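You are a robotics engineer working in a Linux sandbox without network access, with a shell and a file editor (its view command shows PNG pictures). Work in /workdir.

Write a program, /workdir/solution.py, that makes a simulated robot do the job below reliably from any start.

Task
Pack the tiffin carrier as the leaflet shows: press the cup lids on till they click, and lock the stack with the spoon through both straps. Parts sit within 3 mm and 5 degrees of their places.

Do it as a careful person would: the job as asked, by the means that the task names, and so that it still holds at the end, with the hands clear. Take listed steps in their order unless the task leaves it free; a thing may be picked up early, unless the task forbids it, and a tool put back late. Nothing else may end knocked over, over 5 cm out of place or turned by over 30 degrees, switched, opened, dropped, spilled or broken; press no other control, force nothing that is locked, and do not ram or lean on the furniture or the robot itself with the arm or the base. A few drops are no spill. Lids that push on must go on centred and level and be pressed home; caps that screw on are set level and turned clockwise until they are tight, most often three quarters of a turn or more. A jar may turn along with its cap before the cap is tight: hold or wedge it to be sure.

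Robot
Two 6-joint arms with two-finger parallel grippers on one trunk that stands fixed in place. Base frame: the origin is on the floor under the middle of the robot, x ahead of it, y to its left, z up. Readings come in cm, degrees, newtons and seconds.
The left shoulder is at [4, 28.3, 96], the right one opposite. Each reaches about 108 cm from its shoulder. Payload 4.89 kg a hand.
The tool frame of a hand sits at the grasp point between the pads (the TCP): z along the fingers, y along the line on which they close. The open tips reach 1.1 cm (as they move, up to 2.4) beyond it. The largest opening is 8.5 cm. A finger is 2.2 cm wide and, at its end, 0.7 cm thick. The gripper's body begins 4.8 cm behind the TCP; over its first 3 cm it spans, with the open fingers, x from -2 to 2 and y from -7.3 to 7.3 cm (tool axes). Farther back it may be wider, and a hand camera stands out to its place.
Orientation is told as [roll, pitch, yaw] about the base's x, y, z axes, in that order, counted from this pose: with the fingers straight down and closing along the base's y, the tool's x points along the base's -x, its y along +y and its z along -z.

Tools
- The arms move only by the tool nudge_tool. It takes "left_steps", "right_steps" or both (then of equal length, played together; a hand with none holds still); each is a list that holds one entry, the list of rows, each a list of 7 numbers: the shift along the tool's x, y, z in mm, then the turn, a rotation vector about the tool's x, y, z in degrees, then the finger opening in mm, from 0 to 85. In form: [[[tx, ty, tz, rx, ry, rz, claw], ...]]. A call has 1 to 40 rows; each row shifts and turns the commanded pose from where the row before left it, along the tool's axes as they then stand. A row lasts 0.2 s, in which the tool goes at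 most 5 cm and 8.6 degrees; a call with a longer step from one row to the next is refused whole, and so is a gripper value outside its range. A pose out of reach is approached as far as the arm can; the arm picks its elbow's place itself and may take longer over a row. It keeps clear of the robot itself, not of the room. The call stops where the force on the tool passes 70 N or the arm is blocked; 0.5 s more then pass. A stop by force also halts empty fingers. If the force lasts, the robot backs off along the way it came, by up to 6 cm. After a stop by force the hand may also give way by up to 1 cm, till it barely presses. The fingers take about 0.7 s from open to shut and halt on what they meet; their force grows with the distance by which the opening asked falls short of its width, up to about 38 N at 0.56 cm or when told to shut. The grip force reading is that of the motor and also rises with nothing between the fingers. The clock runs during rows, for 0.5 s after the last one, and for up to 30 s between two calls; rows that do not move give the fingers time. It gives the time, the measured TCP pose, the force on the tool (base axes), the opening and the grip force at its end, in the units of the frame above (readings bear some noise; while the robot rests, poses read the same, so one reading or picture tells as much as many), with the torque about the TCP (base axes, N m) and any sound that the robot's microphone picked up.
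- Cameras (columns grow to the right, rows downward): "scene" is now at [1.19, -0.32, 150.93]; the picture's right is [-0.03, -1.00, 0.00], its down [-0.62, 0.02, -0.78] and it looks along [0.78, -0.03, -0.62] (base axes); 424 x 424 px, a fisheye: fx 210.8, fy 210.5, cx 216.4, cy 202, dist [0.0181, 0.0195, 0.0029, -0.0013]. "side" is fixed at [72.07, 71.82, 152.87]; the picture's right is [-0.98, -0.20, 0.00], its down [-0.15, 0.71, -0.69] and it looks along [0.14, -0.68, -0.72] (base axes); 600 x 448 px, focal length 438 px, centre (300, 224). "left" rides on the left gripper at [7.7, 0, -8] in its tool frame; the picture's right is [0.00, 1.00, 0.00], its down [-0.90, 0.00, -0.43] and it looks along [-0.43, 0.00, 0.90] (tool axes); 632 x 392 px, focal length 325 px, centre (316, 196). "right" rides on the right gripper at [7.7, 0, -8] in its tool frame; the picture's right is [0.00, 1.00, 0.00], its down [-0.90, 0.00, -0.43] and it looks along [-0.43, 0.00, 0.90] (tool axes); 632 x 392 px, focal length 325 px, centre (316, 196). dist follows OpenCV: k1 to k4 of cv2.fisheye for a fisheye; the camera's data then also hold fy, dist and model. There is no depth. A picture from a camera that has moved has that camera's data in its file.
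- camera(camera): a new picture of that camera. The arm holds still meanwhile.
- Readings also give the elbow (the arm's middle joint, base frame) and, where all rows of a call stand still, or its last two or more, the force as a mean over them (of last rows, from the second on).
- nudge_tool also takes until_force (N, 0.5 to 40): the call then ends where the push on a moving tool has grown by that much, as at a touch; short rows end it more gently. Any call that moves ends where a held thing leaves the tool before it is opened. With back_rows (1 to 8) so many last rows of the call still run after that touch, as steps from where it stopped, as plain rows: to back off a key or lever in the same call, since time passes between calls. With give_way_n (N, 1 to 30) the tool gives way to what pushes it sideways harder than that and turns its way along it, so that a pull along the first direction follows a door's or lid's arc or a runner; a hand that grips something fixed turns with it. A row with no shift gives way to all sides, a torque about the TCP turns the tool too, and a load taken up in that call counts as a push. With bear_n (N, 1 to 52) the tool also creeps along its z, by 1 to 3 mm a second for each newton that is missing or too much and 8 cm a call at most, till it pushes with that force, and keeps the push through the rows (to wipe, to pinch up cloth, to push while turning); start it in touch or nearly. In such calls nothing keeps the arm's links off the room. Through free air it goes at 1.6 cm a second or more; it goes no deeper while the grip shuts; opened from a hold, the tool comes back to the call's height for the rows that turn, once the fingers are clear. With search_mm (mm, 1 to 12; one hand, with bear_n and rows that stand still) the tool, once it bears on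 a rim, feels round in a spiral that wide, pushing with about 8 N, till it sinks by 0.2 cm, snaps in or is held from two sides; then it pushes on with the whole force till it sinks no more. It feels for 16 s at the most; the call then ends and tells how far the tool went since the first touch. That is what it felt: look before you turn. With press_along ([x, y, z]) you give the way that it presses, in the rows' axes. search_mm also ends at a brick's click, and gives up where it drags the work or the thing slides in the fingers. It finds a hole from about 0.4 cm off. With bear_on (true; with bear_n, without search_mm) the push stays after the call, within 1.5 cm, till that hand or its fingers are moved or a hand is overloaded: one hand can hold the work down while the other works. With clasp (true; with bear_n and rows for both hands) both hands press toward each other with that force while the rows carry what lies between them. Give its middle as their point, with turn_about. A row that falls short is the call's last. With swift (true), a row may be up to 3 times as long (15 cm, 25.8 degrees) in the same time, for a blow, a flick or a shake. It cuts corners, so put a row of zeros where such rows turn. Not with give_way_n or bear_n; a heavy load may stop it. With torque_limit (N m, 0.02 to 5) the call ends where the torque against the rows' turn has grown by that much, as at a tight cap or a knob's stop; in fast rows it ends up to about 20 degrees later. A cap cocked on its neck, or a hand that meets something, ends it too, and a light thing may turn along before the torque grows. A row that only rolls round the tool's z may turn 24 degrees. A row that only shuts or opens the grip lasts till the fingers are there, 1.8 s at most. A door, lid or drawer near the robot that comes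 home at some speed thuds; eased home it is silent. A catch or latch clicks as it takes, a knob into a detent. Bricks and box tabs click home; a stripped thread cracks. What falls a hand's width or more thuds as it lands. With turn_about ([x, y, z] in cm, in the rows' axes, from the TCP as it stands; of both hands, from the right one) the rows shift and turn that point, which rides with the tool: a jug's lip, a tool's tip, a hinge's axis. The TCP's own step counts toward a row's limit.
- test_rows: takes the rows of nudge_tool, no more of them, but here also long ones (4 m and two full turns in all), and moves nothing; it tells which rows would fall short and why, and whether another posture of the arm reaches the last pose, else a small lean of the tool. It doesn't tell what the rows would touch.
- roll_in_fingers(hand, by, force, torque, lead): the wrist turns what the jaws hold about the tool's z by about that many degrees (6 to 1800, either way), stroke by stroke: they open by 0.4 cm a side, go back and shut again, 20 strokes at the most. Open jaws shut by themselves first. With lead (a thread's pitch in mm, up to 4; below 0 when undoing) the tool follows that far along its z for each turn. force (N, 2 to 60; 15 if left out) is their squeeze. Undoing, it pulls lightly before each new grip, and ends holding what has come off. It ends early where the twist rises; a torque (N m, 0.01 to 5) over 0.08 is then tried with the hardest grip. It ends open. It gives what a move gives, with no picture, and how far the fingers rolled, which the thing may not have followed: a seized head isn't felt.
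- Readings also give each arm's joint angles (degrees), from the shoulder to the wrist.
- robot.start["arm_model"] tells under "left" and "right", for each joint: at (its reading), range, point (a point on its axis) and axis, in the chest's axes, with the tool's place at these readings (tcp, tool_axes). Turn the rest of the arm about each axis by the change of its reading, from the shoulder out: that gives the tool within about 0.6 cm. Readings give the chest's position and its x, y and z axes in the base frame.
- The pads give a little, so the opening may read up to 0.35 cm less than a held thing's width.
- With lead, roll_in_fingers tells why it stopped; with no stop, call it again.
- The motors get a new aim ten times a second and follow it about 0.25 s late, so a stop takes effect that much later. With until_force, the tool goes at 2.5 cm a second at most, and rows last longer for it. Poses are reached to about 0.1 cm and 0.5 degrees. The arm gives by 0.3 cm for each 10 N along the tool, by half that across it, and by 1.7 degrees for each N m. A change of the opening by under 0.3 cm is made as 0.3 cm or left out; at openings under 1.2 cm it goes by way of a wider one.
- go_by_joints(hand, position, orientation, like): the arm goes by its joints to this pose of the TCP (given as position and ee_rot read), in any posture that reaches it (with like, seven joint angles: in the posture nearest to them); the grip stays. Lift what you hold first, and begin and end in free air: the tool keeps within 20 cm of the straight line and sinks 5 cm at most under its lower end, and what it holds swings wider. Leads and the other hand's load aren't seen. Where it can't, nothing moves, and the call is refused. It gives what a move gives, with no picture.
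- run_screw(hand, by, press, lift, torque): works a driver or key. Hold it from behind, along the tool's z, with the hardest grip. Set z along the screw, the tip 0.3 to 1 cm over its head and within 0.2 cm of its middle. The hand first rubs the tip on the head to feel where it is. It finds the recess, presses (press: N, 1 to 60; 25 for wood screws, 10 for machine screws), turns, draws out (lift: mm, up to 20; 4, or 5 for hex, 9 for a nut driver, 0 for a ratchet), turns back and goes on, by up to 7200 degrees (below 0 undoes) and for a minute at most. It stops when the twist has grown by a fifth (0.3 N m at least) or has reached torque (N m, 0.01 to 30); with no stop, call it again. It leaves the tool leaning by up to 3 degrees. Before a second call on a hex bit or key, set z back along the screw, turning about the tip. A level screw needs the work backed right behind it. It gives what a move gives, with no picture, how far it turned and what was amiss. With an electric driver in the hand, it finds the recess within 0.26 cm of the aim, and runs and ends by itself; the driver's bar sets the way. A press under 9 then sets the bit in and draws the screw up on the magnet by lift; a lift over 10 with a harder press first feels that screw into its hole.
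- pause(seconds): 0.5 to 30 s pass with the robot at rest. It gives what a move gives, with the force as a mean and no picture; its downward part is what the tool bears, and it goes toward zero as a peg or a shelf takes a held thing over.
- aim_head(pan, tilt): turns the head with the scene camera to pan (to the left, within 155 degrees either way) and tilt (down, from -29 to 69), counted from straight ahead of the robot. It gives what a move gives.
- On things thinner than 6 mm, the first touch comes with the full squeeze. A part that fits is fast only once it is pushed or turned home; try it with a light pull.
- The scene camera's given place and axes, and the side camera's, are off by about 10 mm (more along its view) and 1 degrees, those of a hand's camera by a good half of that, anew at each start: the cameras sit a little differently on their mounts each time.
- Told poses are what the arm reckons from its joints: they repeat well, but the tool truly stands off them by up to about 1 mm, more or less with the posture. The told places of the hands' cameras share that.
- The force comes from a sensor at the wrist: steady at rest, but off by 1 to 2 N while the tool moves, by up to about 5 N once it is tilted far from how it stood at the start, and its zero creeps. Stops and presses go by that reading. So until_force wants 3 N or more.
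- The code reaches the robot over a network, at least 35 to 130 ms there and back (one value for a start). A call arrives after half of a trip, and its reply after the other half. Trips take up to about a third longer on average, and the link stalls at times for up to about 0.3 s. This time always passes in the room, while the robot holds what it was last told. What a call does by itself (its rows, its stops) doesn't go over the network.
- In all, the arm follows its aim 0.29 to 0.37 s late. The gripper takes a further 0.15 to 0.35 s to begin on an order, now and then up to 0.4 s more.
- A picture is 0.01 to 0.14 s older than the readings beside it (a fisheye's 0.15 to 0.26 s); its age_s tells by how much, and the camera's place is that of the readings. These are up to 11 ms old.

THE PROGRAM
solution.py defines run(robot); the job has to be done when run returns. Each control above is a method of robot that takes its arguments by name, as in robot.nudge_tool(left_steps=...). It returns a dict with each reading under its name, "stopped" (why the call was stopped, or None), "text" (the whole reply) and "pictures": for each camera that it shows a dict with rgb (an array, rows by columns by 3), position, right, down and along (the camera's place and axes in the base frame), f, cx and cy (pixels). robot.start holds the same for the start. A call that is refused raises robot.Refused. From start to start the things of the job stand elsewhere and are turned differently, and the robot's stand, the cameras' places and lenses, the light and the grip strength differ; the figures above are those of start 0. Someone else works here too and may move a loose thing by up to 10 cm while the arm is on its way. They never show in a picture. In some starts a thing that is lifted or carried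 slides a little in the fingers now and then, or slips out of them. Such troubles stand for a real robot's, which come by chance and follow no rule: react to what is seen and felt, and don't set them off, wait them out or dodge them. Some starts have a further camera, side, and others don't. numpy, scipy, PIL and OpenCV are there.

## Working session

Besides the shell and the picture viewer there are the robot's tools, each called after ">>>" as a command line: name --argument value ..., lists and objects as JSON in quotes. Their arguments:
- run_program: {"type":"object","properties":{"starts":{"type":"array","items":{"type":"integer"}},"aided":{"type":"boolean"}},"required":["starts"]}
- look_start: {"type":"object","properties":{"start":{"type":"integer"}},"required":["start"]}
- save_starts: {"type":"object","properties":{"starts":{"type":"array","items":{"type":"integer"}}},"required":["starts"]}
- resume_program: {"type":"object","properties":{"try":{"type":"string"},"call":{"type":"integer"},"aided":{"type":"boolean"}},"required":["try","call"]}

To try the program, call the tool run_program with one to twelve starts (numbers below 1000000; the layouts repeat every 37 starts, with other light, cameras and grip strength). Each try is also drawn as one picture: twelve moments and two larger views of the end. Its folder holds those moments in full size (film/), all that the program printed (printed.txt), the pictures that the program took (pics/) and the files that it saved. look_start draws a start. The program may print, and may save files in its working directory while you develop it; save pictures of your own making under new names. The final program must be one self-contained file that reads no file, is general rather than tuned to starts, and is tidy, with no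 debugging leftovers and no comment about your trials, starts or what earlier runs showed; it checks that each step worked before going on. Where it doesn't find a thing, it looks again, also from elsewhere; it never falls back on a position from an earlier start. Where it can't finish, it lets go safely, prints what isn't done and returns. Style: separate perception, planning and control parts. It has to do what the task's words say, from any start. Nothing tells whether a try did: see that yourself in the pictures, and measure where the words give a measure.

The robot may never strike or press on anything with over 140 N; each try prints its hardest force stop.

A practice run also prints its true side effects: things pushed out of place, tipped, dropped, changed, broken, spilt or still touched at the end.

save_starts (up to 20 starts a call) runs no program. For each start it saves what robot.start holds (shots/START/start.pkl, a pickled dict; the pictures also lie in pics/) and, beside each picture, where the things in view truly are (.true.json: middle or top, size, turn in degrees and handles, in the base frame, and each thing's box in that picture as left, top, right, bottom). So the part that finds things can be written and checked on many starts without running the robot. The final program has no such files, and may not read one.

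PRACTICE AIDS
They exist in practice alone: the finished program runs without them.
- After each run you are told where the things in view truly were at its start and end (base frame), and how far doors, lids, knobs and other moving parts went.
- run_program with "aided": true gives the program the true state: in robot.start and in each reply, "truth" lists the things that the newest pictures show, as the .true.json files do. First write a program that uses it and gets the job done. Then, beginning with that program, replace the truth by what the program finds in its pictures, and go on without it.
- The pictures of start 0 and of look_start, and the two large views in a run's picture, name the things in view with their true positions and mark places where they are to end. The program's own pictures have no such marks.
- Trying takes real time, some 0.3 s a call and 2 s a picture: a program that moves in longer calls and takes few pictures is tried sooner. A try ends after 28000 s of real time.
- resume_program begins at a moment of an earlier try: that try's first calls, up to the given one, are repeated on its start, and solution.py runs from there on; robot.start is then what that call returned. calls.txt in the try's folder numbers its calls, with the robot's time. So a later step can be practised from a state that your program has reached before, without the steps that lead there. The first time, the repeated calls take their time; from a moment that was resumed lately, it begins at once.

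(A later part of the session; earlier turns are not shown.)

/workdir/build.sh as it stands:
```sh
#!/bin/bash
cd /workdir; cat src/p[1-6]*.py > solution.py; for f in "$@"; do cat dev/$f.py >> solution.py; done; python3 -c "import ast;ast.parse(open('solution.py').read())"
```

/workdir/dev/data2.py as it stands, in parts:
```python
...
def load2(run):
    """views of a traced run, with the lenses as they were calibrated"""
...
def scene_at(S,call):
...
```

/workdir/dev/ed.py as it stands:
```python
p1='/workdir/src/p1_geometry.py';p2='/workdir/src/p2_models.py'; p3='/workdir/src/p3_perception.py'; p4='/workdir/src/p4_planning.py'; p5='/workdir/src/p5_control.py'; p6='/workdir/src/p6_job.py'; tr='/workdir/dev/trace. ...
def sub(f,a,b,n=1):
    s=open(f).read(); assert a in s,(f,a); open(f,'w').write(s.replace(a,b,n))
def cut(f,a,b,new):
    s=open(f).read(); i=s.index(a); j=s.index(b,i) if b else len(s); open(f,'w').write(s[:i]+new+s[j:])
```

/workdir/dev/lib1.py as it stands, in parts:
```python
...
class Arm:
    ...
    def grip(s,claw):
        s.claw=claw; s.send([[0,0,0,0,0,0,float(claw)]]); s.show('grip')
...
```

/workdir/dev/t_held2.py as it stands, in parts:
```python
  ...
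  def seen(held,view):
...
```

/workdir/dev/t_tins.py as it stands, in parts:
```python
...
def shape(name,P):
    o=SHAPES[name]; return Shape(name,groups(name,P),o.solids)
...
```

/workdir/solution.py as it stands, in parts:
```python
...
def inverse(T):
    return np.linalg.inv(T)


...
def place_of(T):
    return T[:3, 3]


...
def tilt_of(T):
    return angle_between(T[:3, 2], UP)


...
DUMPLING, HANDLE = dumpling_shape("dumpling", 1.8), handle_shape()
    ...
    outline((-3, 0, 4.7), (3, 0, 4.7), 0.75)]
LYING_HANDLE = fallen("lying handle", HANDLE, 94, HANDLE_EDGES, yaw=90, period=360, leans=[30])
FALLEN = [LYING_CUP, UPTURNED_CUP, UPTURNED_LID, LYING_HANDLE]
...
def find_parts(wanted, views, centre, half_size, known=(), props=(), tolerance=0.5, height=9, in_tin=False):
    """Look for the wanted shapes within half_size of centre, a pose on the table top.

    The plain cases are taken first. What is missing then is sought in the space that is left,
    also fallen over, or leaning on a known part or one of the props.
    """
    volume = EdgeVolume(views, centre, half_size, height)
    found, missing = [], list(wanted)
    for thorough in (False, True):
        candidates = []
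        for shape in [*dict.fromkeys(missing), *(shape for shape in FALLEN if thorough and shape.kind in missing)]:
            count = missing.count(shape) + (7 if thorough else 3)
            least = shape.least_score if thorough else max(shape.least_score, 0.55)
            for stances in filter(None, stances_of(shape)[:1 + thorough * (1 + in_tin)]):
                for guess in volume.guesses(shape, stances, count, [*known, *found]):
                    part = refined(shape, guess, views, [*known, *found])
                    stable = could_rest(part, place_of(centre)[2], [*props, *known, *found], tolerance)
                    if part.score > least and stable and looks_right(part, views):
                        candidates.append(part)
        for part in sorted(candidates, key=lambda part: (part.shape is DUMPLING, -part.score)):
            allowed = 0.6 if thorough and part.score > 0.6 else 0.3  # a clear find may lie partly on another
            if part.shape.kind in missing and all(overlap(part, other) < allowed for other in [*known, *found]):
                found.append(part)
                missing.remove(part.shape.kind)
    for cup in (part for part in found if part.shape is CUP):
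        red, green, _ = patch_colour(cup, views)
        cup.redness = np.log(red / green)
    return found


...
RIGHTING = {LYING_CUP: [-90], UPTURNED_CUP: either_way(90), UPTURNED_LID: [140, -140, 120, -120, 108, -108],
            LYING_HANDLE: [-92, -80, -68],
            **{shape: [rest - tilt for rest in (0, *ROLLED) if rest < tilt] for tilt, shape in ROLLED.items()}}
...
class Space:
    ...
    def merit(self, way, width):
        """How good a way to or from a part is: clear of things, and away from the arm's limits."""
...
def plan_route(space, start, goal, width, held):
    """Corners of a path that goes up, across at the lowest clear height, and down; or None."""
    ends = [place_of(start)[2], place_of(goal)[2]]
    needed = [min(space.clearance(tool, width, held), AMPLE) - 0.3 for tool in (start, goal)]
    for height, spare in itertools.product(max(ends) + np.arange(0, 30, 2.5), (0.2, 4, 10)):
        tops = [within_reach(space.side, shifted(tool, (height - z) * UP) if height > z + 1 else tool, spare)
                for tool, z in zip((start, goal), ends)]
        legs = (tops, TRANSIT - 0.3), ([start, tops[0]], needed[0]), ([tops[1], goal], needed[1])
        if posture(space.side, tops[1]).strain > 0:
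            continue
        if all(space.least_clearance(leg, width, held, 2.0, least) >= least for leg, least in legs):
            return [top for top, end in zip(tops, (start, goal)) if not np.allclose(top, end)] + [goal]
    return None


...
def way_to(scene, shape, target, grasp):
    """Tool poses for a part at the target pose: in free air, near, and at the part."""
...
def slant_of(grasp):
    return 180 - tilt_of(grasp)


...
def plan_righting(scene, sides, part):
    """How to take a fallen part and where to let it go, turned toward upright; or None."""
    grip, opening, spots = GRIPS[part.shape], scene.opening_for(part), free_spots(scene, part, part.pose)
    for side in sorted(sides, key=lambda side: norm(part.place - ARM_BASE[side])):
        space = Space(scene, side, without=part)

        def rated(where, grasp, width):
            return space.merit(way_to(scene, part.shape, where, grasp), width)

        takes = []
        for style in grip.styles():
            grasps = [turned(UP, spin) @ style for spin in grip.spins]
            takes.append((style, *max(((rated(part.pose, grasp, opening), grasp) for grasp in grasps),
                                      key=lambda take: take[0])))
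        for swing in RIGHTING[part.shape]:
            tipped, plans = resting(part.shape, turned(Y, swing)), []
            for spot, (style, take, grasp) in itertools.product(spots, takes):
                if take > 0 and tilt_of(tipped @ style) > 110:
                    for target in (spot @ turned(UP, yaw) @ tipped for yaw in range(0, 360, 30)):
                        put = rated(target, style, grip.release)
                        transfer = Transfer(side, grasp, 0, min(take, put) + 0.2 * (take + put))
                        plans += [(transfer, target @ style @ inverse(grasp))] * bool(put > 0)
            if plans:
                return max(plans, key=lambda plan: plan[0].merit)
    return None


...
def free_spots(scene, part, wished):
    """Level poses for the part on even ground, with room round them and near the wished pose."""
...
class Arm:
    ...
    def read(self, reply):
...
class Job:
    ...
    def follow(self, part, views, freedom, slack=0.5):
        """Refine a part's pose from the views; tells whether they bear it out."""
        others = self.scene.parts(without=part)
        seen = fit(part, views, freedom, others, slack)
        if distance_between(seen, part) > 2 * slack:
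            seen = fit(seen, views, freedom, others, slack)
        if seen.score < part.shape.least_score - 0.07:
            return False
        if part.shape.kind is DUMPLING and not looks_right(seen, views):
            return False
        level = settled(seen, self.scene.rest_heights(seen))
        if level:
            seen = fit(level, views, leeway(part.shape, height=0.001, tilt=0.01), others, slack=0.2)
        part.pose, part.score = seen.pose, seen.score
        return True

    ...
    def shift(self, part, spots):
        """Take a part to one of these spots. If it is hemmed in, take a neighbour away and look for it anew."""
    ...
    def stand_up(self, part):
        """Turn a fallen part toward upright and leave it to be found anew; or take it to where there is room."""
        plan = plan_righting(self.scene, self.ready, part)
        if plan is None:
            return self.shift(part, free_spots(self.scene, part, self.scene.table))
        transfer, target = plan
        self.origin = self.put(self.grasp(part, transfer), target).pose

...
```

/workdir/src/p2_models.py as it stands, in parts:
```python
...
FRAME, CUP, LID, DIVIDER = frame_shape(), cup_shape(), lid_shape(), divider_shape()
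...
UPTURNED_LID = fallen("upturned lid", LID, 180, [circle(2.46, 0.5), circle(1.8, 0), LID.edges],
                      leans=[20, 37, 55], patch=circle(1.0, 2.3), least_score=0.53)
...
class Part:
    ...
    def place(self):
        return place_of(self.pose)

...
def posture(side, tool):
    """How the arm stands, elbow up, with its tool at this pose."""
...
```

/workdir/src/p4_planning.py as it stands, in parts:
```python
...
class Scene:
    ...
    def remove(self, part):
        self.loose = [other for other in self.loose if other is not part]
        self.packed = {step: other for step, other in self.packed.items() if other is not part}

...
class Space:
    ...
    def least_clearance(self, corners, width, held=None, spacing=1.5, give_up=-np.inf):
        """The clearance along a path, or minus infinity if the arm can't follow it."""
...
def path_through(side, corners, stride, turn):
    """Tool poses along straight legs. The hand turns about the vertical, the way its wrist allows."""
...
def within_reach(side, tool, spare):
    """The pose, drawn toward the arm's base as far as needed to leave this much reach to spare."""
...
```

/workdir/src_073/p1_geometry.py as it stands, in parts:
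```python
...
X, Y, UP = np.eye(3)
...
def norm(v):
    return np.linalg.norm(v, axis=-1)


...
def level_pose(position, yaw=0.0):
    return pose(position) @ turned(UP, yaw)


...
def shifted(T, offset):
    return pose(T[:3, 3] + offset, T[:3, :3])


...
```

```bash
cd /workdir; cat src/p5_control.py; tail -30 runs/076_start20/printed.txt | cut -c1-160; tail -12 runs/076_start14/printed.txt | cut -c1-160
```

```text
# ======================================================================================
# Control
# ======================================================================================

MOST_ROWS, STILL = 40, np.zeros(6)


class Setback(Exception):
    """Something went wrong that a fresh look and another try may put right."""


class NoWay(Setback):
    """The arm can't get to where it should go."""


def rows_through(poses):
    """Steps in mm and degrees from pose to pose. The robot works in tenths, so each makes up for the last."""
    rows, reached, units = [], poses[0], np.array([10, 10, 10, 1, 1, 1])
    for goal in poses[1:]:
        rows.append(np.round(units * step_of(inverse(reached) @ goal), 1))
        reached = nudged(reached, rows[-1] / units)
    return rows


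class Arm:
    """One arm with its hand and camera. Poses are in the frame in which its pictures are told."""

    def __init__(self, robot, side):
        self.robot, self.side, self.lens = robot, side, Lens()
        self.claw = WIDE_OPEN  # the opening asked for
        self.held = None  # the part between the fingers, with its pose in the tool frame
        self.as_taken = None  # that pose when the fingers closed
        self.least_width = 0.0  # below which the fingers have lost it
        self.way_out = []  # poses that lead back into free air
        self.bias = np.zeros(3)  # of the tool's reading against the camera's
        self.heard = ""
        self.read(robot.start)

    def read(self, reply):
        def own(name):
            return reply[f"{self.side}_{name}"]

        axes = Rotation.from_euler("xyz", own("ee_rot"), degrees=True).as_matrix() @ FINGERS_DOWN
        self.pose, self.width = pose(own("position") - self.bias, axes), own("gripper_width")
        self.force = np.array(reply.get(f"{self.side}_mean force", own("wrist_force")))
        self.grip_force = own("grip_force")
        self.heard += str(reply.get("heard", ""))

    @property
    def place(self):
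        return place_of(self.pose)

    def short_of(self, seat):
        """How far the held part is out along the seat's x."""
        return place_of(inverse(seat) @ self.pose @ self.held.pose)[0]

    def slide(self):
        """How far the held part has slid at the fingertips since they closed on it."""
        tips = fingertip(self.width) * UP
        return norm(apply(self.held.pose @ inverse(self.as_taken), tips) - tips)

    def look(self):
        """A new view, in which the held part is measured too."""
        picture = self.robot.camera(camera=self.side)["pictures"][self.side]
        self.lens.note(picture, shifted(self.pose, self.bias))
        view = View(picture, self.lens, self.width)
        self.bias += self.place - place_of(view.tool)
        self.pose = view.tool
        if self.held:
            view.held = seen_in_hand(self.held, view)
            self.held.pose = inverse(view.tool) @ view.held.pose
            if self.held.shape.kind is DUMPLING and view.held.score < 0.35 and self.grip_is_slack(0.2):
                self.lose()
        return view

    def grip_is_slack(self, least):
        forces = []
        for _ in range(5):
            self.wait(1)
            forces.append(self.grip_force)
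        return np.mean(forces) < least

    def lose(self):
        name, self.held = self.held.shape.name, None
        raise Setback(f"the {name} slipped out of the fingers")

    def send(self, rows, **options):
        """Run rows of six numbers at the present opening. Gives the reason if they were cut short."""
        rows = [[*map(float, row), 10.0 * self.claw] for row in rows]
        try:
            reply = self.robot.nudge_tool(**{f"{self.side}_steps": [rows]}, **options)
        except self.robot.Refused as refusal:
            raise NoWay(f"a move was refused ({refusal})") from refusal
        self.read(reply)
        if self.held and self.width < self.least_width:
            self.lose()
        return reply["stopped"] or ""

    def go(self, corners, stride, turn, **options):
        """Go along straight legs. Tells whether a touch ended it.

        Whether a held part is lost is judged by the opening and the pictures, not by the robot's report.
        """
        for corner in corners:
            for _ in range(10):
                rows = rows_through(path_through(self.side, [self.pose, corner], stride, turn))
                stop = self.send([*rows, STILL, STILL][:MOST_ROWS], **options)
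                if (stop or len(rows) <= MOST_ROWS) and "left the tool" not in stop:
                    break
            if stop:
                return True
        return False

    def move(self, corners):
        """Go briskly through free air."""
        if self.go(corners, 3.0 if self.held else 4.5, 8.3) or norm(self.place - place_of(corners[-1])) > 1:
            raise NoWay("the arm was held up on its way")

    def feel(self, corners, force, stride):
        """Go slowly, up to a touch with this force. Tells whether there was one."""
        return self.go(corners, stride, 4 * stride + 1, until_force=force)

    def creep(self, corners, force=6.0):
        """Go slowly where there is little room and nothing should be touched."""
        if self.feel(corners, force, 0.5):
            raise Setback("the hand touched something")

    def wait(self, rows=3):
        self.send([STILL] * rows)

    def set_claw(self, opening):
        if opening != self.claw:
            self.claw = opening
            self.wait(1)

    def close_firmly(self, width):
        """Shut the fingers. Tells whether they have halted on something of this width."""
        self.set_claw(0.0)
        for _ in range(4):
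            self.wait(2)
            if abs(self.width - width) < 0.27:
                return True
        return False

    def close_softly(self, width):
        """Close the fingers by degrees till they just press on a soft part. Tells whether they do."""
        for opening in width - 0.07 * np.arange(7):
            if self.claw > opening + 1.1:
                self.set_claw(opening + 0.75)
            self.set_claw(opening + 0.35)
            self.set_claw(opening)
            if not self.grip_is_slack(0.5):
                return True
        return False

    def take_hold(self, part, grasp):
        """Close the fingers and check that the part is between them."""
        opening, soft = self.claw, part.shape.kind is DUMPLING
        if not (self.close_softly if soft else self.close_firmly)(GRIPS[part.shape].width):
            self.set_claw(opening)
            raise Setback(f"the fingers didn't close on the {part.shape.name}")
        self.as_taken, self.least_width = inverse(grasp), 0.0 if soft else self.width - 0.2
        self.held = replace(part, pose=self.as_taken)

    def let_go(self):
        """Gives the part that was held, at the pose where it was let go."""
        part, self.held = replace(self.held, pose=self.pose @ self.held.pose), None
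        self.set_claw(GRIPS[part.shape].release)
        self.wait(2)
        return part

    def lower(self, goal, rim=0.0):
        """Feel the held part down, with care at the height of a rim that it may catch on.

        Tells how far above the goal it came to rest.
        """
        def height():
            return self.place[2] - place_of(goal)[2]

        quick, slow, free = (5.0, 0.4), (4.0, 0.08), self.force[2]
        stages = [(height(), *quick), *([(rim + 0.4, *quick), (rim - 0.5, *slow)] if rim else []), (0.9, *quick),
                  (0.0, 3.0, 0.08) if self.held.shape.kind is DUMPLING else (-0.5, *slow)]
        for level, force, stride in stages:
            if level <= height():
                if self.feel([shifted(goal, level * UP)], force, stride) or self.force[2] > free + 2.5:
                    break
        return height()

    def press_till_snap(self):
        """Push straight down, harder each time. Tells whether a snap was heard."""
        for force in (22.0, 28.0, 34.0):
            self.feel([shifted(self.pose, -1.9 * UP)], force, 0.05)
            if "snap" in self.heard:
                return True
        return False

    def withdraw(self):
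        """Back out into free air the way the hand came."""
        while self.way_out:
            if place_of(self.way_out[0])[2] > self.place[2] - 0.5:
                self.creep(self.way_out[:1], force=9.0)
            self.way_out.pop(0)
 way.
Setback: there is no clear way.
Setback: there is no clear way.
Setback: there is no clear way.
Setback: there is no clear way.
Setback: there is no clear way.
Setback: there is no clear way.
Setback: there is no clear way.
Setback: the upturned lid isn't where it was.
Setback: there is no clear way.
Setback: there is no clear way.
Stopped: too many tries have failed. Not done: green relish, red relish, yellow relish, lid of the green relish, lid of the red relish, lid of the yellow relish

Setback: the hands couldn't get at the rolled dumpling.
Setback: the hands couldn't get at the rolled dumpling.
Setback: the hands couldn't get at the rolled dumpling.
Setback: the dumpling slipped out of the fingers.
Setback: the hand touched something on its way to the dumpling.
Setback: TEST handle.
Setback: the lying handle slipped out of the fingers.
Setback: the handle had fallen over.
Setback: TEST handle.
Setback: TEST spoon.
Stopped: the spoon can't be found. Not done: spoon
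```

```bash
cd /workdir; grep -n -i -B3 -A1 "no clear way" runs/076_start20/out.txt | head -60 | cut -c1-220; cat dev/trace.py | head -80
```

```text
86-[305]    now missing [] upturned lid s0.76 tilt 0.0/180 err [ 0.07 -0.11  0.  ]
87-[305] PICK upturned lid [84.07 -7.51 74.  ] right slant 48 merit 1.03 t=514 sim=680
88-[310]    follow 2 True upturned lid s0.60 tilt 0.0/180 err [ 0.05 -0.2  -0.  ] raw s0.61 z 73.96 t 0.1
89:Setback: there is no clear way.
90-[318]    held upturned lid s0.54 tilt 0.3/180 err [-0.   -0.17 -0.08] moved [ 0.03  0.    0.   -0.    0.    0.06]
--
99-[356]    now missing [] upturned lid s0.77 tilt 0.0/180 err [ 0.03 -0.13  0.  ]
100-[356] PICK upturned lid [84.13 -7.53 74.  ] right slant 48 merit 1.03 t=575 sim=768
101-[362]    follow 2 True upturned lid s0.58 tilt 0.0/180 err [-0.01 -0.16 -0.  ] raw s0.60 z 73.97 t 0.1
102:Setback: there is no clear way.
103-[370]    held upturned lid s0.50 tilt 0.6/179 err [ 0.01 -0.22 -0.08] moved [ 0.08 -0.    0.    0.    0.   -0.83]
--
112-[408]    now missing [] upturned lid s0.74 tilt 0.0/180 err [ 0.02 -0.12  0.  ]
113-[408] PICK upturned lid [84.12 -7.42 74.  ] right slant 48 merit 1.03 t=628 sim=860
114-[414]    follow 2 True upturned lid s0.58 tilt 0.0/180 err [ 0.01 -0.18 -0.  ] raw s0.60 z 73.95 t 0.1
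115:Setback: there is no clear way.
116-[422]    held upturned lid s0.48 tilt 0.2/180 err [-0.01 -0.27 -0.03] moved [ 0.16  0.    0.   -0.    0.    0.17]
--
125-[460]    now missing [] upturned lid s0.76 tilt 0.0/180 err [ 0.04 -0.09  0.  ]
126-[460] PICK upturned lid [84.14 -7.29 74.  ] right slant 48 merit 1.03 t=689 sim=953
127-[465]    follow 2 True upturned lid s0.58 tilt 0.0/180 err [ 0.02 -0.16 -0.  ] raw s0.60 z 73.95 t 0.1
128:Setback: there is no clear way.
129-[473]    held upturned lid s0.53 tilt 0.5/179 err [ 0.01 -0.15 -0.02] moved [ 0.06  0.    0.   -0.    0.    0.52]
--
138-[511]    now missing [] upturned lid s0.76 tilt 0.0/180 err [ 0.08 -0.07  0.  ]
139-[511] PICK upturned lid [84.18 -7.27 74.  ] right slant 48 merit 1.03 t=742 sim=1044
140-[516]    follow 2 True upturned lid s0.59 tilt 0.0/180 err [ 0.06 -0.13 -0.  ] raw s0.62 z 73.95 t 0.1
141:Setback: there is no clear way.
142-[524]    held upturned lid s0.56 tilt 0.4/180 err [ 0.04 -0.27 -0.06] moved [ 0.06  0.    0.   -0.    0.    0.81]
--
151-[562]    now missing [] upturned lid s0.76 tilt 0.0/180 err [ 0.01 -0.11  0.  ]
152-[562] PICK upturned lid [84.21 -7.11 74.  ] right slant 48 merit 1.03 t=795 sim=1136
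153-[567]    follow 2 True upturned lid s0.56 tilt 0.0/180 err [-0.02 -0.19 -0.  ] raw s0.59 z 73.95 t 0.1
154:Setback: there is no clear way.
155-[575]    held upturned lid s0.55 tilt 0.1/180 err [ 0.02 -0.25 -0.09] moved [ 0.05 -0.    0.   -0.    0.    0.62]
--
164-[613]    now missing [] upturned lid s0.76 tilt 0.0/180 err [-0.01 -0.05  0.  ]
165-[613] PICK upturned lid [84.19 -7.05 74.  ] right slant 48 merit 1.03 t=852 sim=1228
166-[618]    follow 2 True upturned lid s0.58 tilt 0.0/180 err [-0.04 -0.11 -0.  ] raw s0.60 z 73.95 t 0.1
167:Setback: there is no clear way.
168-[626]    held upturned lid s0.52 tilt 0.6/179 err [-0.07 -0.21 -0.09] moved [ 0.07  0.    0.   -0.    0.    0.53]
--
177-[664]    now missing [] upturned lid s0.76 tilt 0.0/180 err [-0.01 -0.08  0.  ]
178-[664] PICK upturned lid [84.19 -6.98 74.  ] right slant 48 merit 1.03 t=915 sim=1320
179-[669]    follow 2 True upturned lid s0.59 tilt 0.0/180 err [-0.03 -0.16 -0.  ] raw s0.61 z 73.95 t 0.1
180:Setback: there is no clear way.
181-[677]    held upturned lid s0.52 tilt 0.3/179 err [ 0.02 -0.27 -0.04] moved [ 0.12  0.    0.   -0.    0.    0.2 ]
--
190-[715]    now missing [] upturned lid s0.75 tilt 0.0/180 err [ 0.01 -0.09  0.  ]
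191-[715] PICK upturned lid [84.21 -6.99 74.  ] right slant 48 merit 1.03 t=971 sim=1412
192-[720]    follow 2 True upturned lid s0.59 tilt 0.0/180 err [ 0.   -0.14 -0.  ] raw s0.62 z 73.96 t 0.1
193:Setback: there is no clear way.
194-[728]    held upturned lid s0.52 tilt 0.3/180 err [ 0.07 -0.2  -0.03] moved [0.08 0.   0.   0.   0.   0.  ]
--
203-[766]    now missing [] upturned lid s0.75 tilt 0.0/180 err [ 0.06 -0.08  0.  ]
204-[766] PICK upturned lid [84.26 -6.88 74.  ] right slant 48 merit 1.03 t=1015 sim=1503
205-[771]    follow 2 True upturned lid s0.58 tilt 0.0/180 err [ 0.03 -0.17 -0.  ] raw s0.58 z 73.97 t 0.1
206:Setback: there is no clear way.
207-[779]    held upturned lid s0.50 tilt 0.4/179 err [ 0.04 -0.28 -0.02] moved [ 0.09  0.    0.    0.    0.   -0.29]
--


# ---- dev only
import time as _t, traceback as _tb, contextlib as _cl, pickle as _pk
np.set_printoptions(precision=2,suppress=True,linewidth=220)
_NAMES={'frame':'tiffin frame','stack':'tiffin frame','spoon':'locking spoon','threaded spoon':'locking spoon','lid':'relish cup lid','cover':'tiffin cover','divider':'tiffin divider','dumpling':'fried dumpling','deep tin':'deep tiffin tin','flatbread tin':'flatbread tin','cup':'relish cup','closed cup':'relish cup','handle':'tiffin handle','rolled dumpling':'fried dumpling','lying cup':'relish cup','upturned cup':'relish cup','upturned lid':'relish cup lid','lying handle':'tiffin handle'}
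_SHAPES={v.name:v for v in list(globals().values()) if isinstance(v,Shape)}
_RESUME=None; _RESUMES={}
class _Rec:
    def __init__(s,robot):
        s._r=robot; s.start=robot.start; s.Refused=robot.Refused; s.log=[('start',{},robot.start)]; s.truth=robot.start.get('truth') or []; s.t0=_t.time(); s.time=0
    def __getattr__(s,n):
        f=getattr(s._r,n)
        def g(**kw):
            r=f(**kw); s.time=r.get('time_s',s.time)
            if r.get('truth') and n=='camera': s.truth=r['truth']
            q=dict(r); q['pictures']={k:{**p,'rgb':None} for k,p in r.get('pictures',{}).items()}
            s.log.append((n,kw,q))
            if r.get('stopped') and 'by as much as was asked' not in r['stopped'] or r.get('heard'): _say('   REPLY',(r.get('stopped') or '')[:130],r.get('heard',''))
            return r
        return g
def _say(*a): print(f'[{len(_R.log)-1}]',*a,flush=True)
def _true(part,truth=None):
    c=[t for t in (truth or _R.truth) if t['name']==_NAMES.get(part.shape.name)]
    if not c: return None
    t=min(c,key=lambda t:norm(np.array(t['centre'])-part.middle)); c=np.array(t['centre'],float); c[2]-=t['size'][2]/2
    if 'spoon' in part.shape.name: c[2]+=.5
    if part.shape is DIVIDER: c=c-1.35*heading(t['yaw']+90)
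    return c,t['yaw'],t['tilt']
def _err(part):
    t=_true(part); s=f'{part.shape.name} s{part.score:.2f} tilt {tilt_of(part.pose):.1f}'
    if t is None or norm(part.place-t[0])>4: return s+f' at {part.place}'
    per=part.shape.period or (180 if part.shape.name=='stack' else 0)
    return s+f'/{t[2]} err {part.place-t[0]}'+(f' yaw {wrapped(yaw_of(part.pose)-t[1],per):.1f}' if per else '')
def _wrap(cls,name,before=None,after=None):
    f=getattr(cls,name,None)
    if f is None: return
    def g(s,*a,**k):
        m=before(s,*a,**k) if before else None
        r=f(s,*a,**k)
        if after: after(s,r,m,*a,**k)
        return r
    setattr(cls,name,g)
def _state(j):
    sc=j.scene; P=lambda p:(p.shape.name,p.pose.tolist(),float(p.score),float(p.redness))
    _S.append((len(_R.log)-1,dict(boards=[b.pose.tolist() for b in sc.boards],loose=[P(p) for p in sc.loose],stack=sc.stack and sc.stack.pose.tolist(),packed={s.name:P(p) for s,p in sc.packed.items()},done=[s.name for s in sc.done],
        arms={k:(a.lens.correction.tolist(),a.lens.told_mount.tolist(),a.bias.tolist(),float(a.claw)) for k,a in j.arms.items()},ready=j.ready,busy=j.busy.side),{k:(a.lens.correction,0) for k,a in j.arms.items()}))
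    _pk.dump((_R.log,_S),open('log2.pkl','wb'))
def _restore(j,r,m,robot):
    global _J; _J=j
    d=_RESUME
    if not d: return
    ST={s.name:s for s in STEPS}; P=lambda t:Part(_SHAPES[t[0]],np.array(t[1]),t[2],t[3])
    j.scene=sc=Scene([Part(b,np.array(T)) for b,T in zip(BOARDS,d['boards'])]); sc.loose=[P(t) for t in d['loose']]; j.origin=sc.table
    sc.done=[ST[n] for n in d['done']]; sc.packed={ST[n]:P(t) for n,t in d['packed'].items()}
    if d['stack']:
        sc.stack=Part(FRAME,np.array(d['stack']))
        for s in sc.done[1:]:
            if s.shape.radius>6: sc.stack.shape=joined('stack',sc.stack.shape,s.shape,s.seat,period=180,rests=[0],doubts=FRAME.doubts,least_score=FRAME.least_score)
    for k,(c,z,b,claw) in d['arms'].items():
        a=j.arms[k]; a.lens.correction,a.bias,a.claw=np.array(c),np.array(b),claw; a.read(robot.start); a.lens.told_mount,a.lens.count=(np.array(z) if z else MOUNT),100
    j.ready,j.busy=d['ready'],j.arms[d['busy']]
_S=[]
def _insp(j,r,m,*a):
    sc=j.scene; t0=_true(sc.stack)
    for st,p in sc.packed.items():
        e=inverse(sc.stack.pose@st.seat)@p.pose; t=_true(p); tr=''
        if t and t0:
            F=level_pose(t0[0],yaw_of(sc.stack.pose)+wrapped(t0[1]-yaw_of(sc.stack.pose),180)); tr=f'true {apply(inverse(F@st.seat),t[0])} {t[2]}'
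        _say(f'  SEAT {st.name} s{p.score:.2f} off {place_of(e)} tilt {tilt_of(e):.1f} yaw {wrapped(yaw_of(e),p.shape.period or .001):.1f} misfit {misfit(p,sc.seat_of(st)):.2f}',tr)
_wrap(Job,'__init__',after=_restore)
_wrap(Job,'survey',after=lambda j,r,m:_RESUME or _say('survey missing',[s.name for s in j.scene.missing()],[round(float(b.score),2) for b in j.scene.boards],'\n   ',{k:step_of(a.lens.correction) for k,a in j.arms.items()},'\n   ',' '.join(f'{p.shape.name}:{p.score:.2f}/{tilt_of(p.pose):.0f}' for p in j.scene.loose)))
_wrap(Job,'grasp',before=lambda j,p,plan:_say(f'PICK {p.shape.name} {p.place} {plan.side} slant {180-tilt_of(plan.grasp):.0f} merit {plan.merit:.2f} t={_t.time()-_R.t0:.0f} sim={_R.time:.0f}'))
_wrap(Job,'follow',after=lambda j,r,m,p,v,*a:_say('   follow',len(v),r,_err(p),_RAW[0]) if len(v)==2 or not r else None)
_fit=fit
def fit(part,views,freedom,*a,**k):
    r=_fit(part,views,freedom,*a,**k)
    if list(freedom[:3])==[1,1,.3]: _say('   stack',len(views),_err(r))
    elif list(freedom[:3])==[2,2,.1] or (part.shape.name!='stack' and len(views)==3 and freedom[2]==2 and k=={} and len(a)==2): _RAW[0]=f'raw s{r.score:.2f} z {r.place[2]:.2f} t {tilt_of(r.pose):.1f}'
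    return r
```

```bash
cd /workdir; cat > /tmp/e1.py <<'EOF'
exec(open('/workdir/dev/ed.py').read())
sub(p3,"allowed = 0.6 if thorough and part.score > 0.6 else 0.3","allowed = 0.6 if thorough and part.score > 0.53 else 0.3")
sub(p2,"period=360, leans=[30])","period=360, rests=HANDLE.rests)")
sub(p6,"if seen.score < part.shape.least_score - 0.07:","if seen.score < min(part.shape.least_score, part.shape.kind.least_score) - 0.07:")
sub(p4,"""            return space.merit(way_to(scene, part.shape, where, grasp), width)

        takes = []""","""            return space.merit(way_to(scene, part.shape, where, grasp), width)

        def can_carry(grasp, target):
            start, goal = (way_to(scene, part.shape, where, grasp)[1] for where in (part.pose, target))
            return plan_route(space, start, goal, grip.width, replace(part, pose=inverse(grasp))) is not None

        takes = []""")
sub(p4,"""            if plans:
                return max(plans, key=lambda plan: plan[0].merit)
""","""            for transfer, target in sorted(plans, key=lambda plan: -plan[0].merit)[:40:4]:
                if can_carry(transfer.grasp, target):
                    return transfer, target
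""")
sub(p6,"""        if plan is None:
            return self.shift(part, free_spots(self.scene, part, self.scene.table))
""","""        if plan is None:
            part.shape = DUMPLING if part.shape.kind is DUMPLING else part.shape  # any way round will do to shift it
            return self.shift(part, free_spots(self.scene, part, self.scene.table))
""")
EOF
python3 /tmp/e1.py; ./build.sh; awk 'length>115' solution.py; cat dev/data2.py; OMP_NUM_THREADS=1 python3 /tmp/t2.py 2>&1 | cut -c1-200
```

```text
            part.shape = DUMPLING if part.shape.kind is DUMPLING else part.shape  # any way round will do to shift it
exec(open('/workdir/dev/data.py').read())
def load2(run):
    """views of a traced run, with the lenses as they were calibrated"""
    log,S=pickle.load(open(run+'/log2.pkl','rb')); lens={k:Lens() for k in ARM_BASE}
    for k in lens: lens[k].correction=S[-1][2][k][0] if S else np.eye(4)
    for n,kw,r in log:
        if 'right_position' in r: last=r
        if n=='camera' and kw['camera'] in lens:
            k=kw['camera']; lens[k].note(r['pictures'][k],pose(last[k+'_position'],Rotation.from_euler('xyz',last[k+'_ee_rot'],degrees=True).as_matrix()@FINGERS_DOWN))
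    files=sorted(f for f in glob.glob(run+'/pics/*.png') if not f.split('/')[-1].startswith('000'))
    files.sort(key=lambda f:int(f.split('/')[-1].split('_')[0])); idx=[i for i,(n,kw,r) in enumerate(log) if n=='camera']; F=dict(zip(idx,files[-len(idx):]))
    def view(i):
        n,kw,r=log[i]; k=kw['camera']; last=next(q for _,_,q in log[i::-1] if 'right_position' in q)
        p=dict(r['pictures'][k]); p['rgb']=cv2.imread(F[i])[:,:,::-1]; assert k in F[i]
        v=View(p,lens[k],last[k+'_gripper_width']); v.index=i; v.side=k; v.file=F[i]; v.truth=[true_part(t) for t in r.get('truth') or [] if t['name'] in SH]; return v
    return log,S,idx,view
SHAPES={v.name:v for v in list(globals().values()) if isinstance(v,Shape)}
ST={s.name:s for s in STEPS}
def scene_at(S,call):
    d=[s[1] for s in S if s[0]<=call][-1]; P=lambda t:Part(SHAPES[t[0]],np.array(t[1]),t[2],t[3])
    sc=Scene([Part(b,np.array(T)) for b,T in zip(BOARDS,d['boards'])]); sc.loose=[P(t) for t in d['loose']]; sc.frame_missing=False
    sc.done=[ST[n] for n in d['done']]; sc.packed={ST[n]:P(t) for n,t in d['packed'].items()}
    if d['stack']:
        sc.stack=Part(FRAME,np.array(d['stack']))
        for s in sc.done[1:]:
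            if s.shape.radius>6: sc.stack.shape=joined('stack',sc.stack.shape,s.shape,s.seat,period=180,rests=[0],doubts=FRAME.doubts,least_score=FRAME.least_score)
    return sc
    lid [ 73.2 -28.5  76.4] 0.55 tilt 25 low 1.63 ov 0.44 True
    lid [ 73.2 -28.5  76.4] 0.55 tilt 25 low 1.63 ov 0.44 True
    lid [ 73.4 -18.3  75.7] 0.5 tilt 1 low 1.64 ov 1.0 True
    upturned lid [ 73.3 -28.1  75.6] 0.52 tilt 26 low 1.37 ov 0.42 True
    upturned lid [ 73.4 -18.3  74.8] 0.47 tilt 1 low 0.76 ov 1.0 True
076_start15 [('lid', array([ 73.2, -28.5,  76.4]), np.float64(0.55), 25)] 1s
076_start17 [('upturned lid', array([ 72.8, -15.7,  74.4]), np.float64(0.63), 39)] 1s
 side view 0.3908651877078629
076_start20 [('upturned lid', array([84.1, -7.5, 74.1]), np.float64(0.78), 1)] 1s
076_start20 [('upturned lid', array([ 78.9, -14.1,  74.5]), np.float64(0.64), 38)] 1s
    lying handle [ 91.6 -32.6  77. ] 0.76 tilt 12 low 2.42 ov 0.3 True
    lying handle [ 86.3 -32.1  76.4] 0.55 tilt 1 low 2.41 ov 0.0 True
    lying handle [ 90.5 -32.9  76.1] 0.54 tilt 7 low 2.43 ov 0.21 True
    lying handle [ 86.6 -31.7  76.2] 0.5 tilt 5 low 2.43 ov 0.0 True
076_start23 [('lying handle', array([ 91.6, -32.6,  77. ]), np.float64(0.76), 12)] 1s
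076_start23 [('lying handle', array([ 91.6, -32.6,  77. ]), np.float64(0.74), 12)] 1s
```

```bash
cd /workdir; cat > /tmp/e1.py <<'EOF'
exec(open('/workdir/dev/ed.py').read())
sub(p6,"""            part.shape = DUMPLING if part.shape.kind is DUMPLING else part.shape  # any way round will do to shift it
""","""            if part.shape.kind is DUMPLING:  # it can be shifted by any side
                part.shape = DUMPLING
""")
EOF
python3 /tmp/e1.py; ./build.sh; awk 'length>115' solution.py; cat > /tmp/t3.py <<'EOF'
exec(open('/workdir/dev/data2.py').read())
import time
log,S,idx,view=load2('/workdir/runs/076_start20'); sc=scene_at(S,306)
p=[p for p in sc.loose if p.shape in RIGHTING][0]
t=time.time(); r=plan_righting(sc,['right','left'],p); print(time.time()-t, r and (r[0].side,r[0].merit,slant_of(r[0].grasp),place_of(r[1]),tilt_of(r[1])))
EOF
OMP_NUM_THREADS=1 python3 /tmp/t3.py; cp -r src src_077; ./build.sh trace
```

```text
Traceback (most recent call last):
  File "/tmp/t3.py", line 4, in <module>
    p=[p for p in sc.loose if p.shape in RIGHTING][0]
      ~~~~~~~~~~~~~~~~~~~~~~~~~~~~~~~~~~~~~~~~~~~~^^^
IndexError: list index out of range
```

```bash
cd /workdir; cat > /tmp/t3.py <<'EOF'
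exec(open('/workdir/dev/data2.py').read())
import time
log,S,idx,view=load2('/workdir/runs/076_start20'); sc=scene_at(S,306)
print([s[0] for s in S]); print([(p.shape.name,p.place.round(1)) for p in sc.loose])
sc.remove(min((p for p in sc.loose if p.shape.kind is LID),key=lambda p:norm(p.place[:2]-[79,-14])))
p=Part(UPTURNED_LID,level_pose([84.07,-7.51,74],0)); sc.loose.append(p)
t=time.time(); r=plan_righting(sc,['right','left'],p); print(time.time()-t, r and (r[0].side,r[0].merit,slant_of(r[0].grasp),place_of(r[1]),tilt_of(r[1])))
EOF
OMP_NUM_THREADS=1 python3 /tmp/t3.py
```

```text
[39, 66, 99, 99, 135, 169, 202, 233]
[('handle', array([ 87.6, -31.6,  76.4])), ('spoon', array([ 93.3, -35. ,  76.8])), ('lid', array([ 75.1, -47.1,  75.6])), ('lid', array([ 73.8, -26.6,  75.6])), ('divider', array([ 84.7, -47.8,  75.6])), ('dumpling', array([ 65.9, -33.6,  75.6])), ('dumpling', array([ 80.9, -26.1,  75.6])), ('dumpling', array([ 80.9, -39.7,  75.6])), ('cover', array([69.8, 36.7, 75.6])), ('flatbread tin', array([89.7, 34.1, 75.6])), ('deep tin', array([86.5, 16.2, 75.6])), ('lid', array([ 74.4, -32.8,  75.6]))]
13.203786849975586 None
```

```bash
cd /workdir; cat >> /tmp/t3.py <<'EOF'
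_pr=plan_route
n=0
def plan_route(space,start,goal,width,held):
    global n
    r=_pr(space,start,goal,width,held); n+=1
    if n<6:
        print(space.side,place_of(start).round(1),start[:3,2].round(2),'->',place_of(goal).round(1),goal[:3,2].round(2),posture(space.side,start).roll,posture(space.side,goal).roll,posture(space.side,start).reach,posture(space.side,goal).reach,r is not None)
        for h in (0,5,10,20):
          for spare in (.2,10):
            H=max(place_of(start)[2],place_of(goal)[2])+h
            tops=[within_reach(space.side,shifted(t,(H-place_of(t)[2])*UP),spare) for t in (start,goal)]
            print('   ',h,spare,[round(space.least_clearance(l,width,held,2.),2) for l in (tops,[start,tops[0]],[tops[1],goal])],[round(posture(space.side,T).roll) for T in path_through(space.side,tops,100,20)],[round(posture(space.side,T).reach) for T in path_through(space.side,tops,100,20)])
    return r
plan_righting(sc,['right'],p)
EOF
OMP_NUM_THREADS=1 python3 /tmp/t3.py | tail -46 | cut -c1-250 | head -28
```

```text
11.524515628814697 None
right [83.9 -8.3 80.3] [ 0.13  0.73 -0.67] -> [83.9 -6.  80.3] [ 0.    0.87 -0.5 ] -72.45366774911675 92.43549737923253 65.57792074487446 68.36044730144484 False
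    0 0.2 [-inf, np.float64(1.88), np.float64(1.85)] [-72, -53, -36, -20, -3, 12, 26, 38, 48, 58, 71, 92] [66, 64, 64, 67, 71, 75, 79, 81, 81, 79, 74, 68]
    0 10 [-inf, np.float64(1.88), np.float64(1.85)] [-72, -53, -36, -20, -3, 12, 26, 38, 48, 58, 71, 92] [66, 64, 64, 67, 71, 75, 79, 81, 81, 79, 74, 68]
    5 0.2 [-inf, np.float64(1.88), np.float64(1.85)] [-72, -53, -36, -20, -3, 12, 26, 38, 48, 58, 71, 92] [66, 64, 65, 68, 72, 76, 80, 82, 82, 79, 74, 68]
    5 10 [-inf, np.float64(1.88), np.float64(1.85)] [-72, -53, -36, -20, -3, 12, 26, 38, 48, 58, 71, 92] [66, 64, 65, 68, 72, 76, 80, 82, 82, 79, 74, 68]
    10 0.2 [-inf, np.float64(1.88), np.float64(1.85)] [-72, -53, -36, -20, -3, 12, 26, 38, 48, 58, 71, 92] [66, 65, 65, 68, 73, 77, 81, 83, 83, 80, 75, 69]
    10 10 [-inf, np.float64(1.88), np.float64(1.85)] [-72, -53, -36, -20, -3, 12, 26, 38, 48, 58, 71, 92] [66, 65, 65, 68, 73, 77, 81, 83, 83, 80, 75, 69]
    20 0.2 [-inf, np.float64(1.88), np.float64(1.85)] [-72, -53, -36, -20, -3, 12, 26, 38, 48, 58, 71, 92] [68, 67, 68, 71, 75, 80, 84, 86, 85, 83, 77, 70]
    20 10 [-inf, np.float64(1.88), np.float64(1.85)] [-72, -53, -36, -20, -3, 12, 26, 38, 48, 58, 71, 92] [68, 67, 68, 71, 75, 80, 83, 85, 85, 82, 76, 69]
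right [83.9 -8.3 80.3] [ 0.13  0.73 -0.67] -> [ 83.  -10.   80.3] [ 0.    0.87 -0.5 ] -72.45366774911675 86.48799410527829 65.57792074487446 66.71740788391891 False
    0 0.2 [-inf, np.float64(1.88), np.float64(2.5)] [-72, -53, -37, -21, -4, 11, 25, 36, 46, 56, 67, 86] [66, 64, 64, 66, 70, 74, 78, 80, 80, 77, 73, 67]
    0 10 [-inf, np.float64(1.88), np.float64(2.5)] [-72, -53, -37, -21, -4, 11, 25, 36, 46, 56, 67, 86] [66, 64, 64, 66, 70, 74, 78, 80, 80, 77, 73, 67]
    5 0.2 [-inf, np.float64(1.88), np.float64(2.5)] [-72, -53, -37, -21, -4, 11, 25, 36, 46, 56, 67, 86] [66, 64, 64, 67, 71, 75, 78, 80, 80, 78, 73, 67]
    5 10 [-inf, np.float64(1.88), np.float64(2.5)] [-72, -53, -37, -21, -4, 11, 25, 36, 46, 56, 67, 86] [66, 64, 64, 67, 71, 75, 78, 80, 80, 78, 73, 67]
    10 0.2 [-inf, np.float64(1.88), np.float64(2.5)] [-72, -53, -37, -21, -4, 11, 25, 36, 46, 56, 67, 86] [66, 64, 65, 68, 72, 76, 79, 81, 81, 79, 74, 67]
    10 10 [-inf, np.float64(1.88), np.float64(2.5)] [-72, -53, -37, -21, -4, 11, 25, 36, 46, 56, 67, 86] [66, 64, 65, 68, 72, 76, 79, 81, 81, 79, 74, 67]
    20 0.2 [-inf, np.float64(1.88), np.float64(2.5)] [-72, -53, -37, -21, -4, 11, 25, 36, 46, 56, 67, 86] [68, 67, 68, 71, 75, 79, 83, 84, 84, 81, 76, 69]
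    20 10 [-inf, np.float64(1.88), np.float64(2.5)] [-72, -53, -37, -21, -4, 11, 25, 36, 46, 56, 67, 86] [68, 67, 68, 71, 75, 79, 83, 84, 84, 81, 76, 69]
right [83.9 -8.3 80.3] [ 0.13  0.73 -0.67] -> [86.  -6.9 80.3] [ 0.    0.87 -0.5 ] -72.45366774911675 90.99728578862593 65.57792074487446 70.1745242881286 False
    0 0.2 [-inf, np.float64(1.88), np.float64(2.5)] [-72, -53, -36, -20, -4, 12, 26, 37, 48, 58, 70, 91] [66, 64, 65, 67, 71, 76, 80, 82, 82, 80, 76, 70]
    0 10 [-inf, np.float64(1.88), np.float64(2.5)] [-72, -53, -36, -20, -4, 12, 25, 37, 47, 57, 70, 90] [66, 64, 65, 67, 71, 75, 79, 81, 81, 79, 75, 69]
    5 0.2 [-inf, np.float64(1.88), np.float64(2.5)] [-72, -53, -36, -20, -4, 12, 26, 37, 48, 58, 70, 91] [66, 64, 65, 68, 72, 77, 80, 83, 83, 81, 76, 70]
    5 10 [-inf, np.float64(1.88), np.float64(2.5)] [-72, -53, -36, -20, -4, 12, 25, 37, 47, 57, 70, 90] [66, 64, 65, 68, 72, 76, 80, 82, 82, 80, 75, 69]
    10 0.2 [-inf, np.float64(1.88), np.float64(2.5)] [-72, -53, -36, -20, -4, 12, 26, 37, 48, 58, 70, 91] [66, 65, 66, 69, 73, 78, 82, 84, 84, 81, 77, 70]
    10 10 [-inf, np.float64(1.88), np.float64(2.5)] [-72, -53, -36, -20, -4, 12, 25, 37, 47, 57, 69, 90] [66, 65, 65, 68, 72, 77, 80, 83, 82, 80, 75, 68]
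    20 0.2 [-inf, np.float64(1.88), np.float64(2.5)] [-72, -53, -36, -20, -4, 12, 26, 37, 48, 58, 70, 91] [68, 67, 68, 72, 76, 81, 84, 87, 87, 84, 79, 72]
    20 10 [-inf, np.float64(1.88), np.float64(2.5)] [-72, -53, -36, -20, -4, 12, 25, 37, 47, 57, 69, 89] [68, 67, 68, 71, 75, 79, 83, 85, 85, 82, 76, 69]
```

```bash
cd /workdir; cat > /tmp/e1.py <<'EOF'
exec(open('/workdir/dev/ed.py').read())
sub(p4,"""    for height, spare in itertools.product(max(ends) + np.arange(0, 30, 2.5), (0.2, 4, 10)):
""","""    heights = max(ends) + np.arange(0, 30, 2.5)
    for height, spare in [*itertools.product(heights, (0.2, 4, 10)), *itertools.product(heights, [20])]:
""")
EOF
python3 /tmp/e1.py; ./build.sh; awk 'length>115' solution.py; head -7 /tmp/t3.py > /tmp/t4.py;  OMP_NUM_THREADS=1 python3 /tmp/t4.py | tail -1; rm -rf src_077; cp -r src src_077; ./build.sh trace
```

```text
4.727030038833618 ('right', np.float64(0.3793058803271111), np.float64(48.000000000055195), array([85.95, -4.07, 76.86]), np.float64(107.99999999985477))
```

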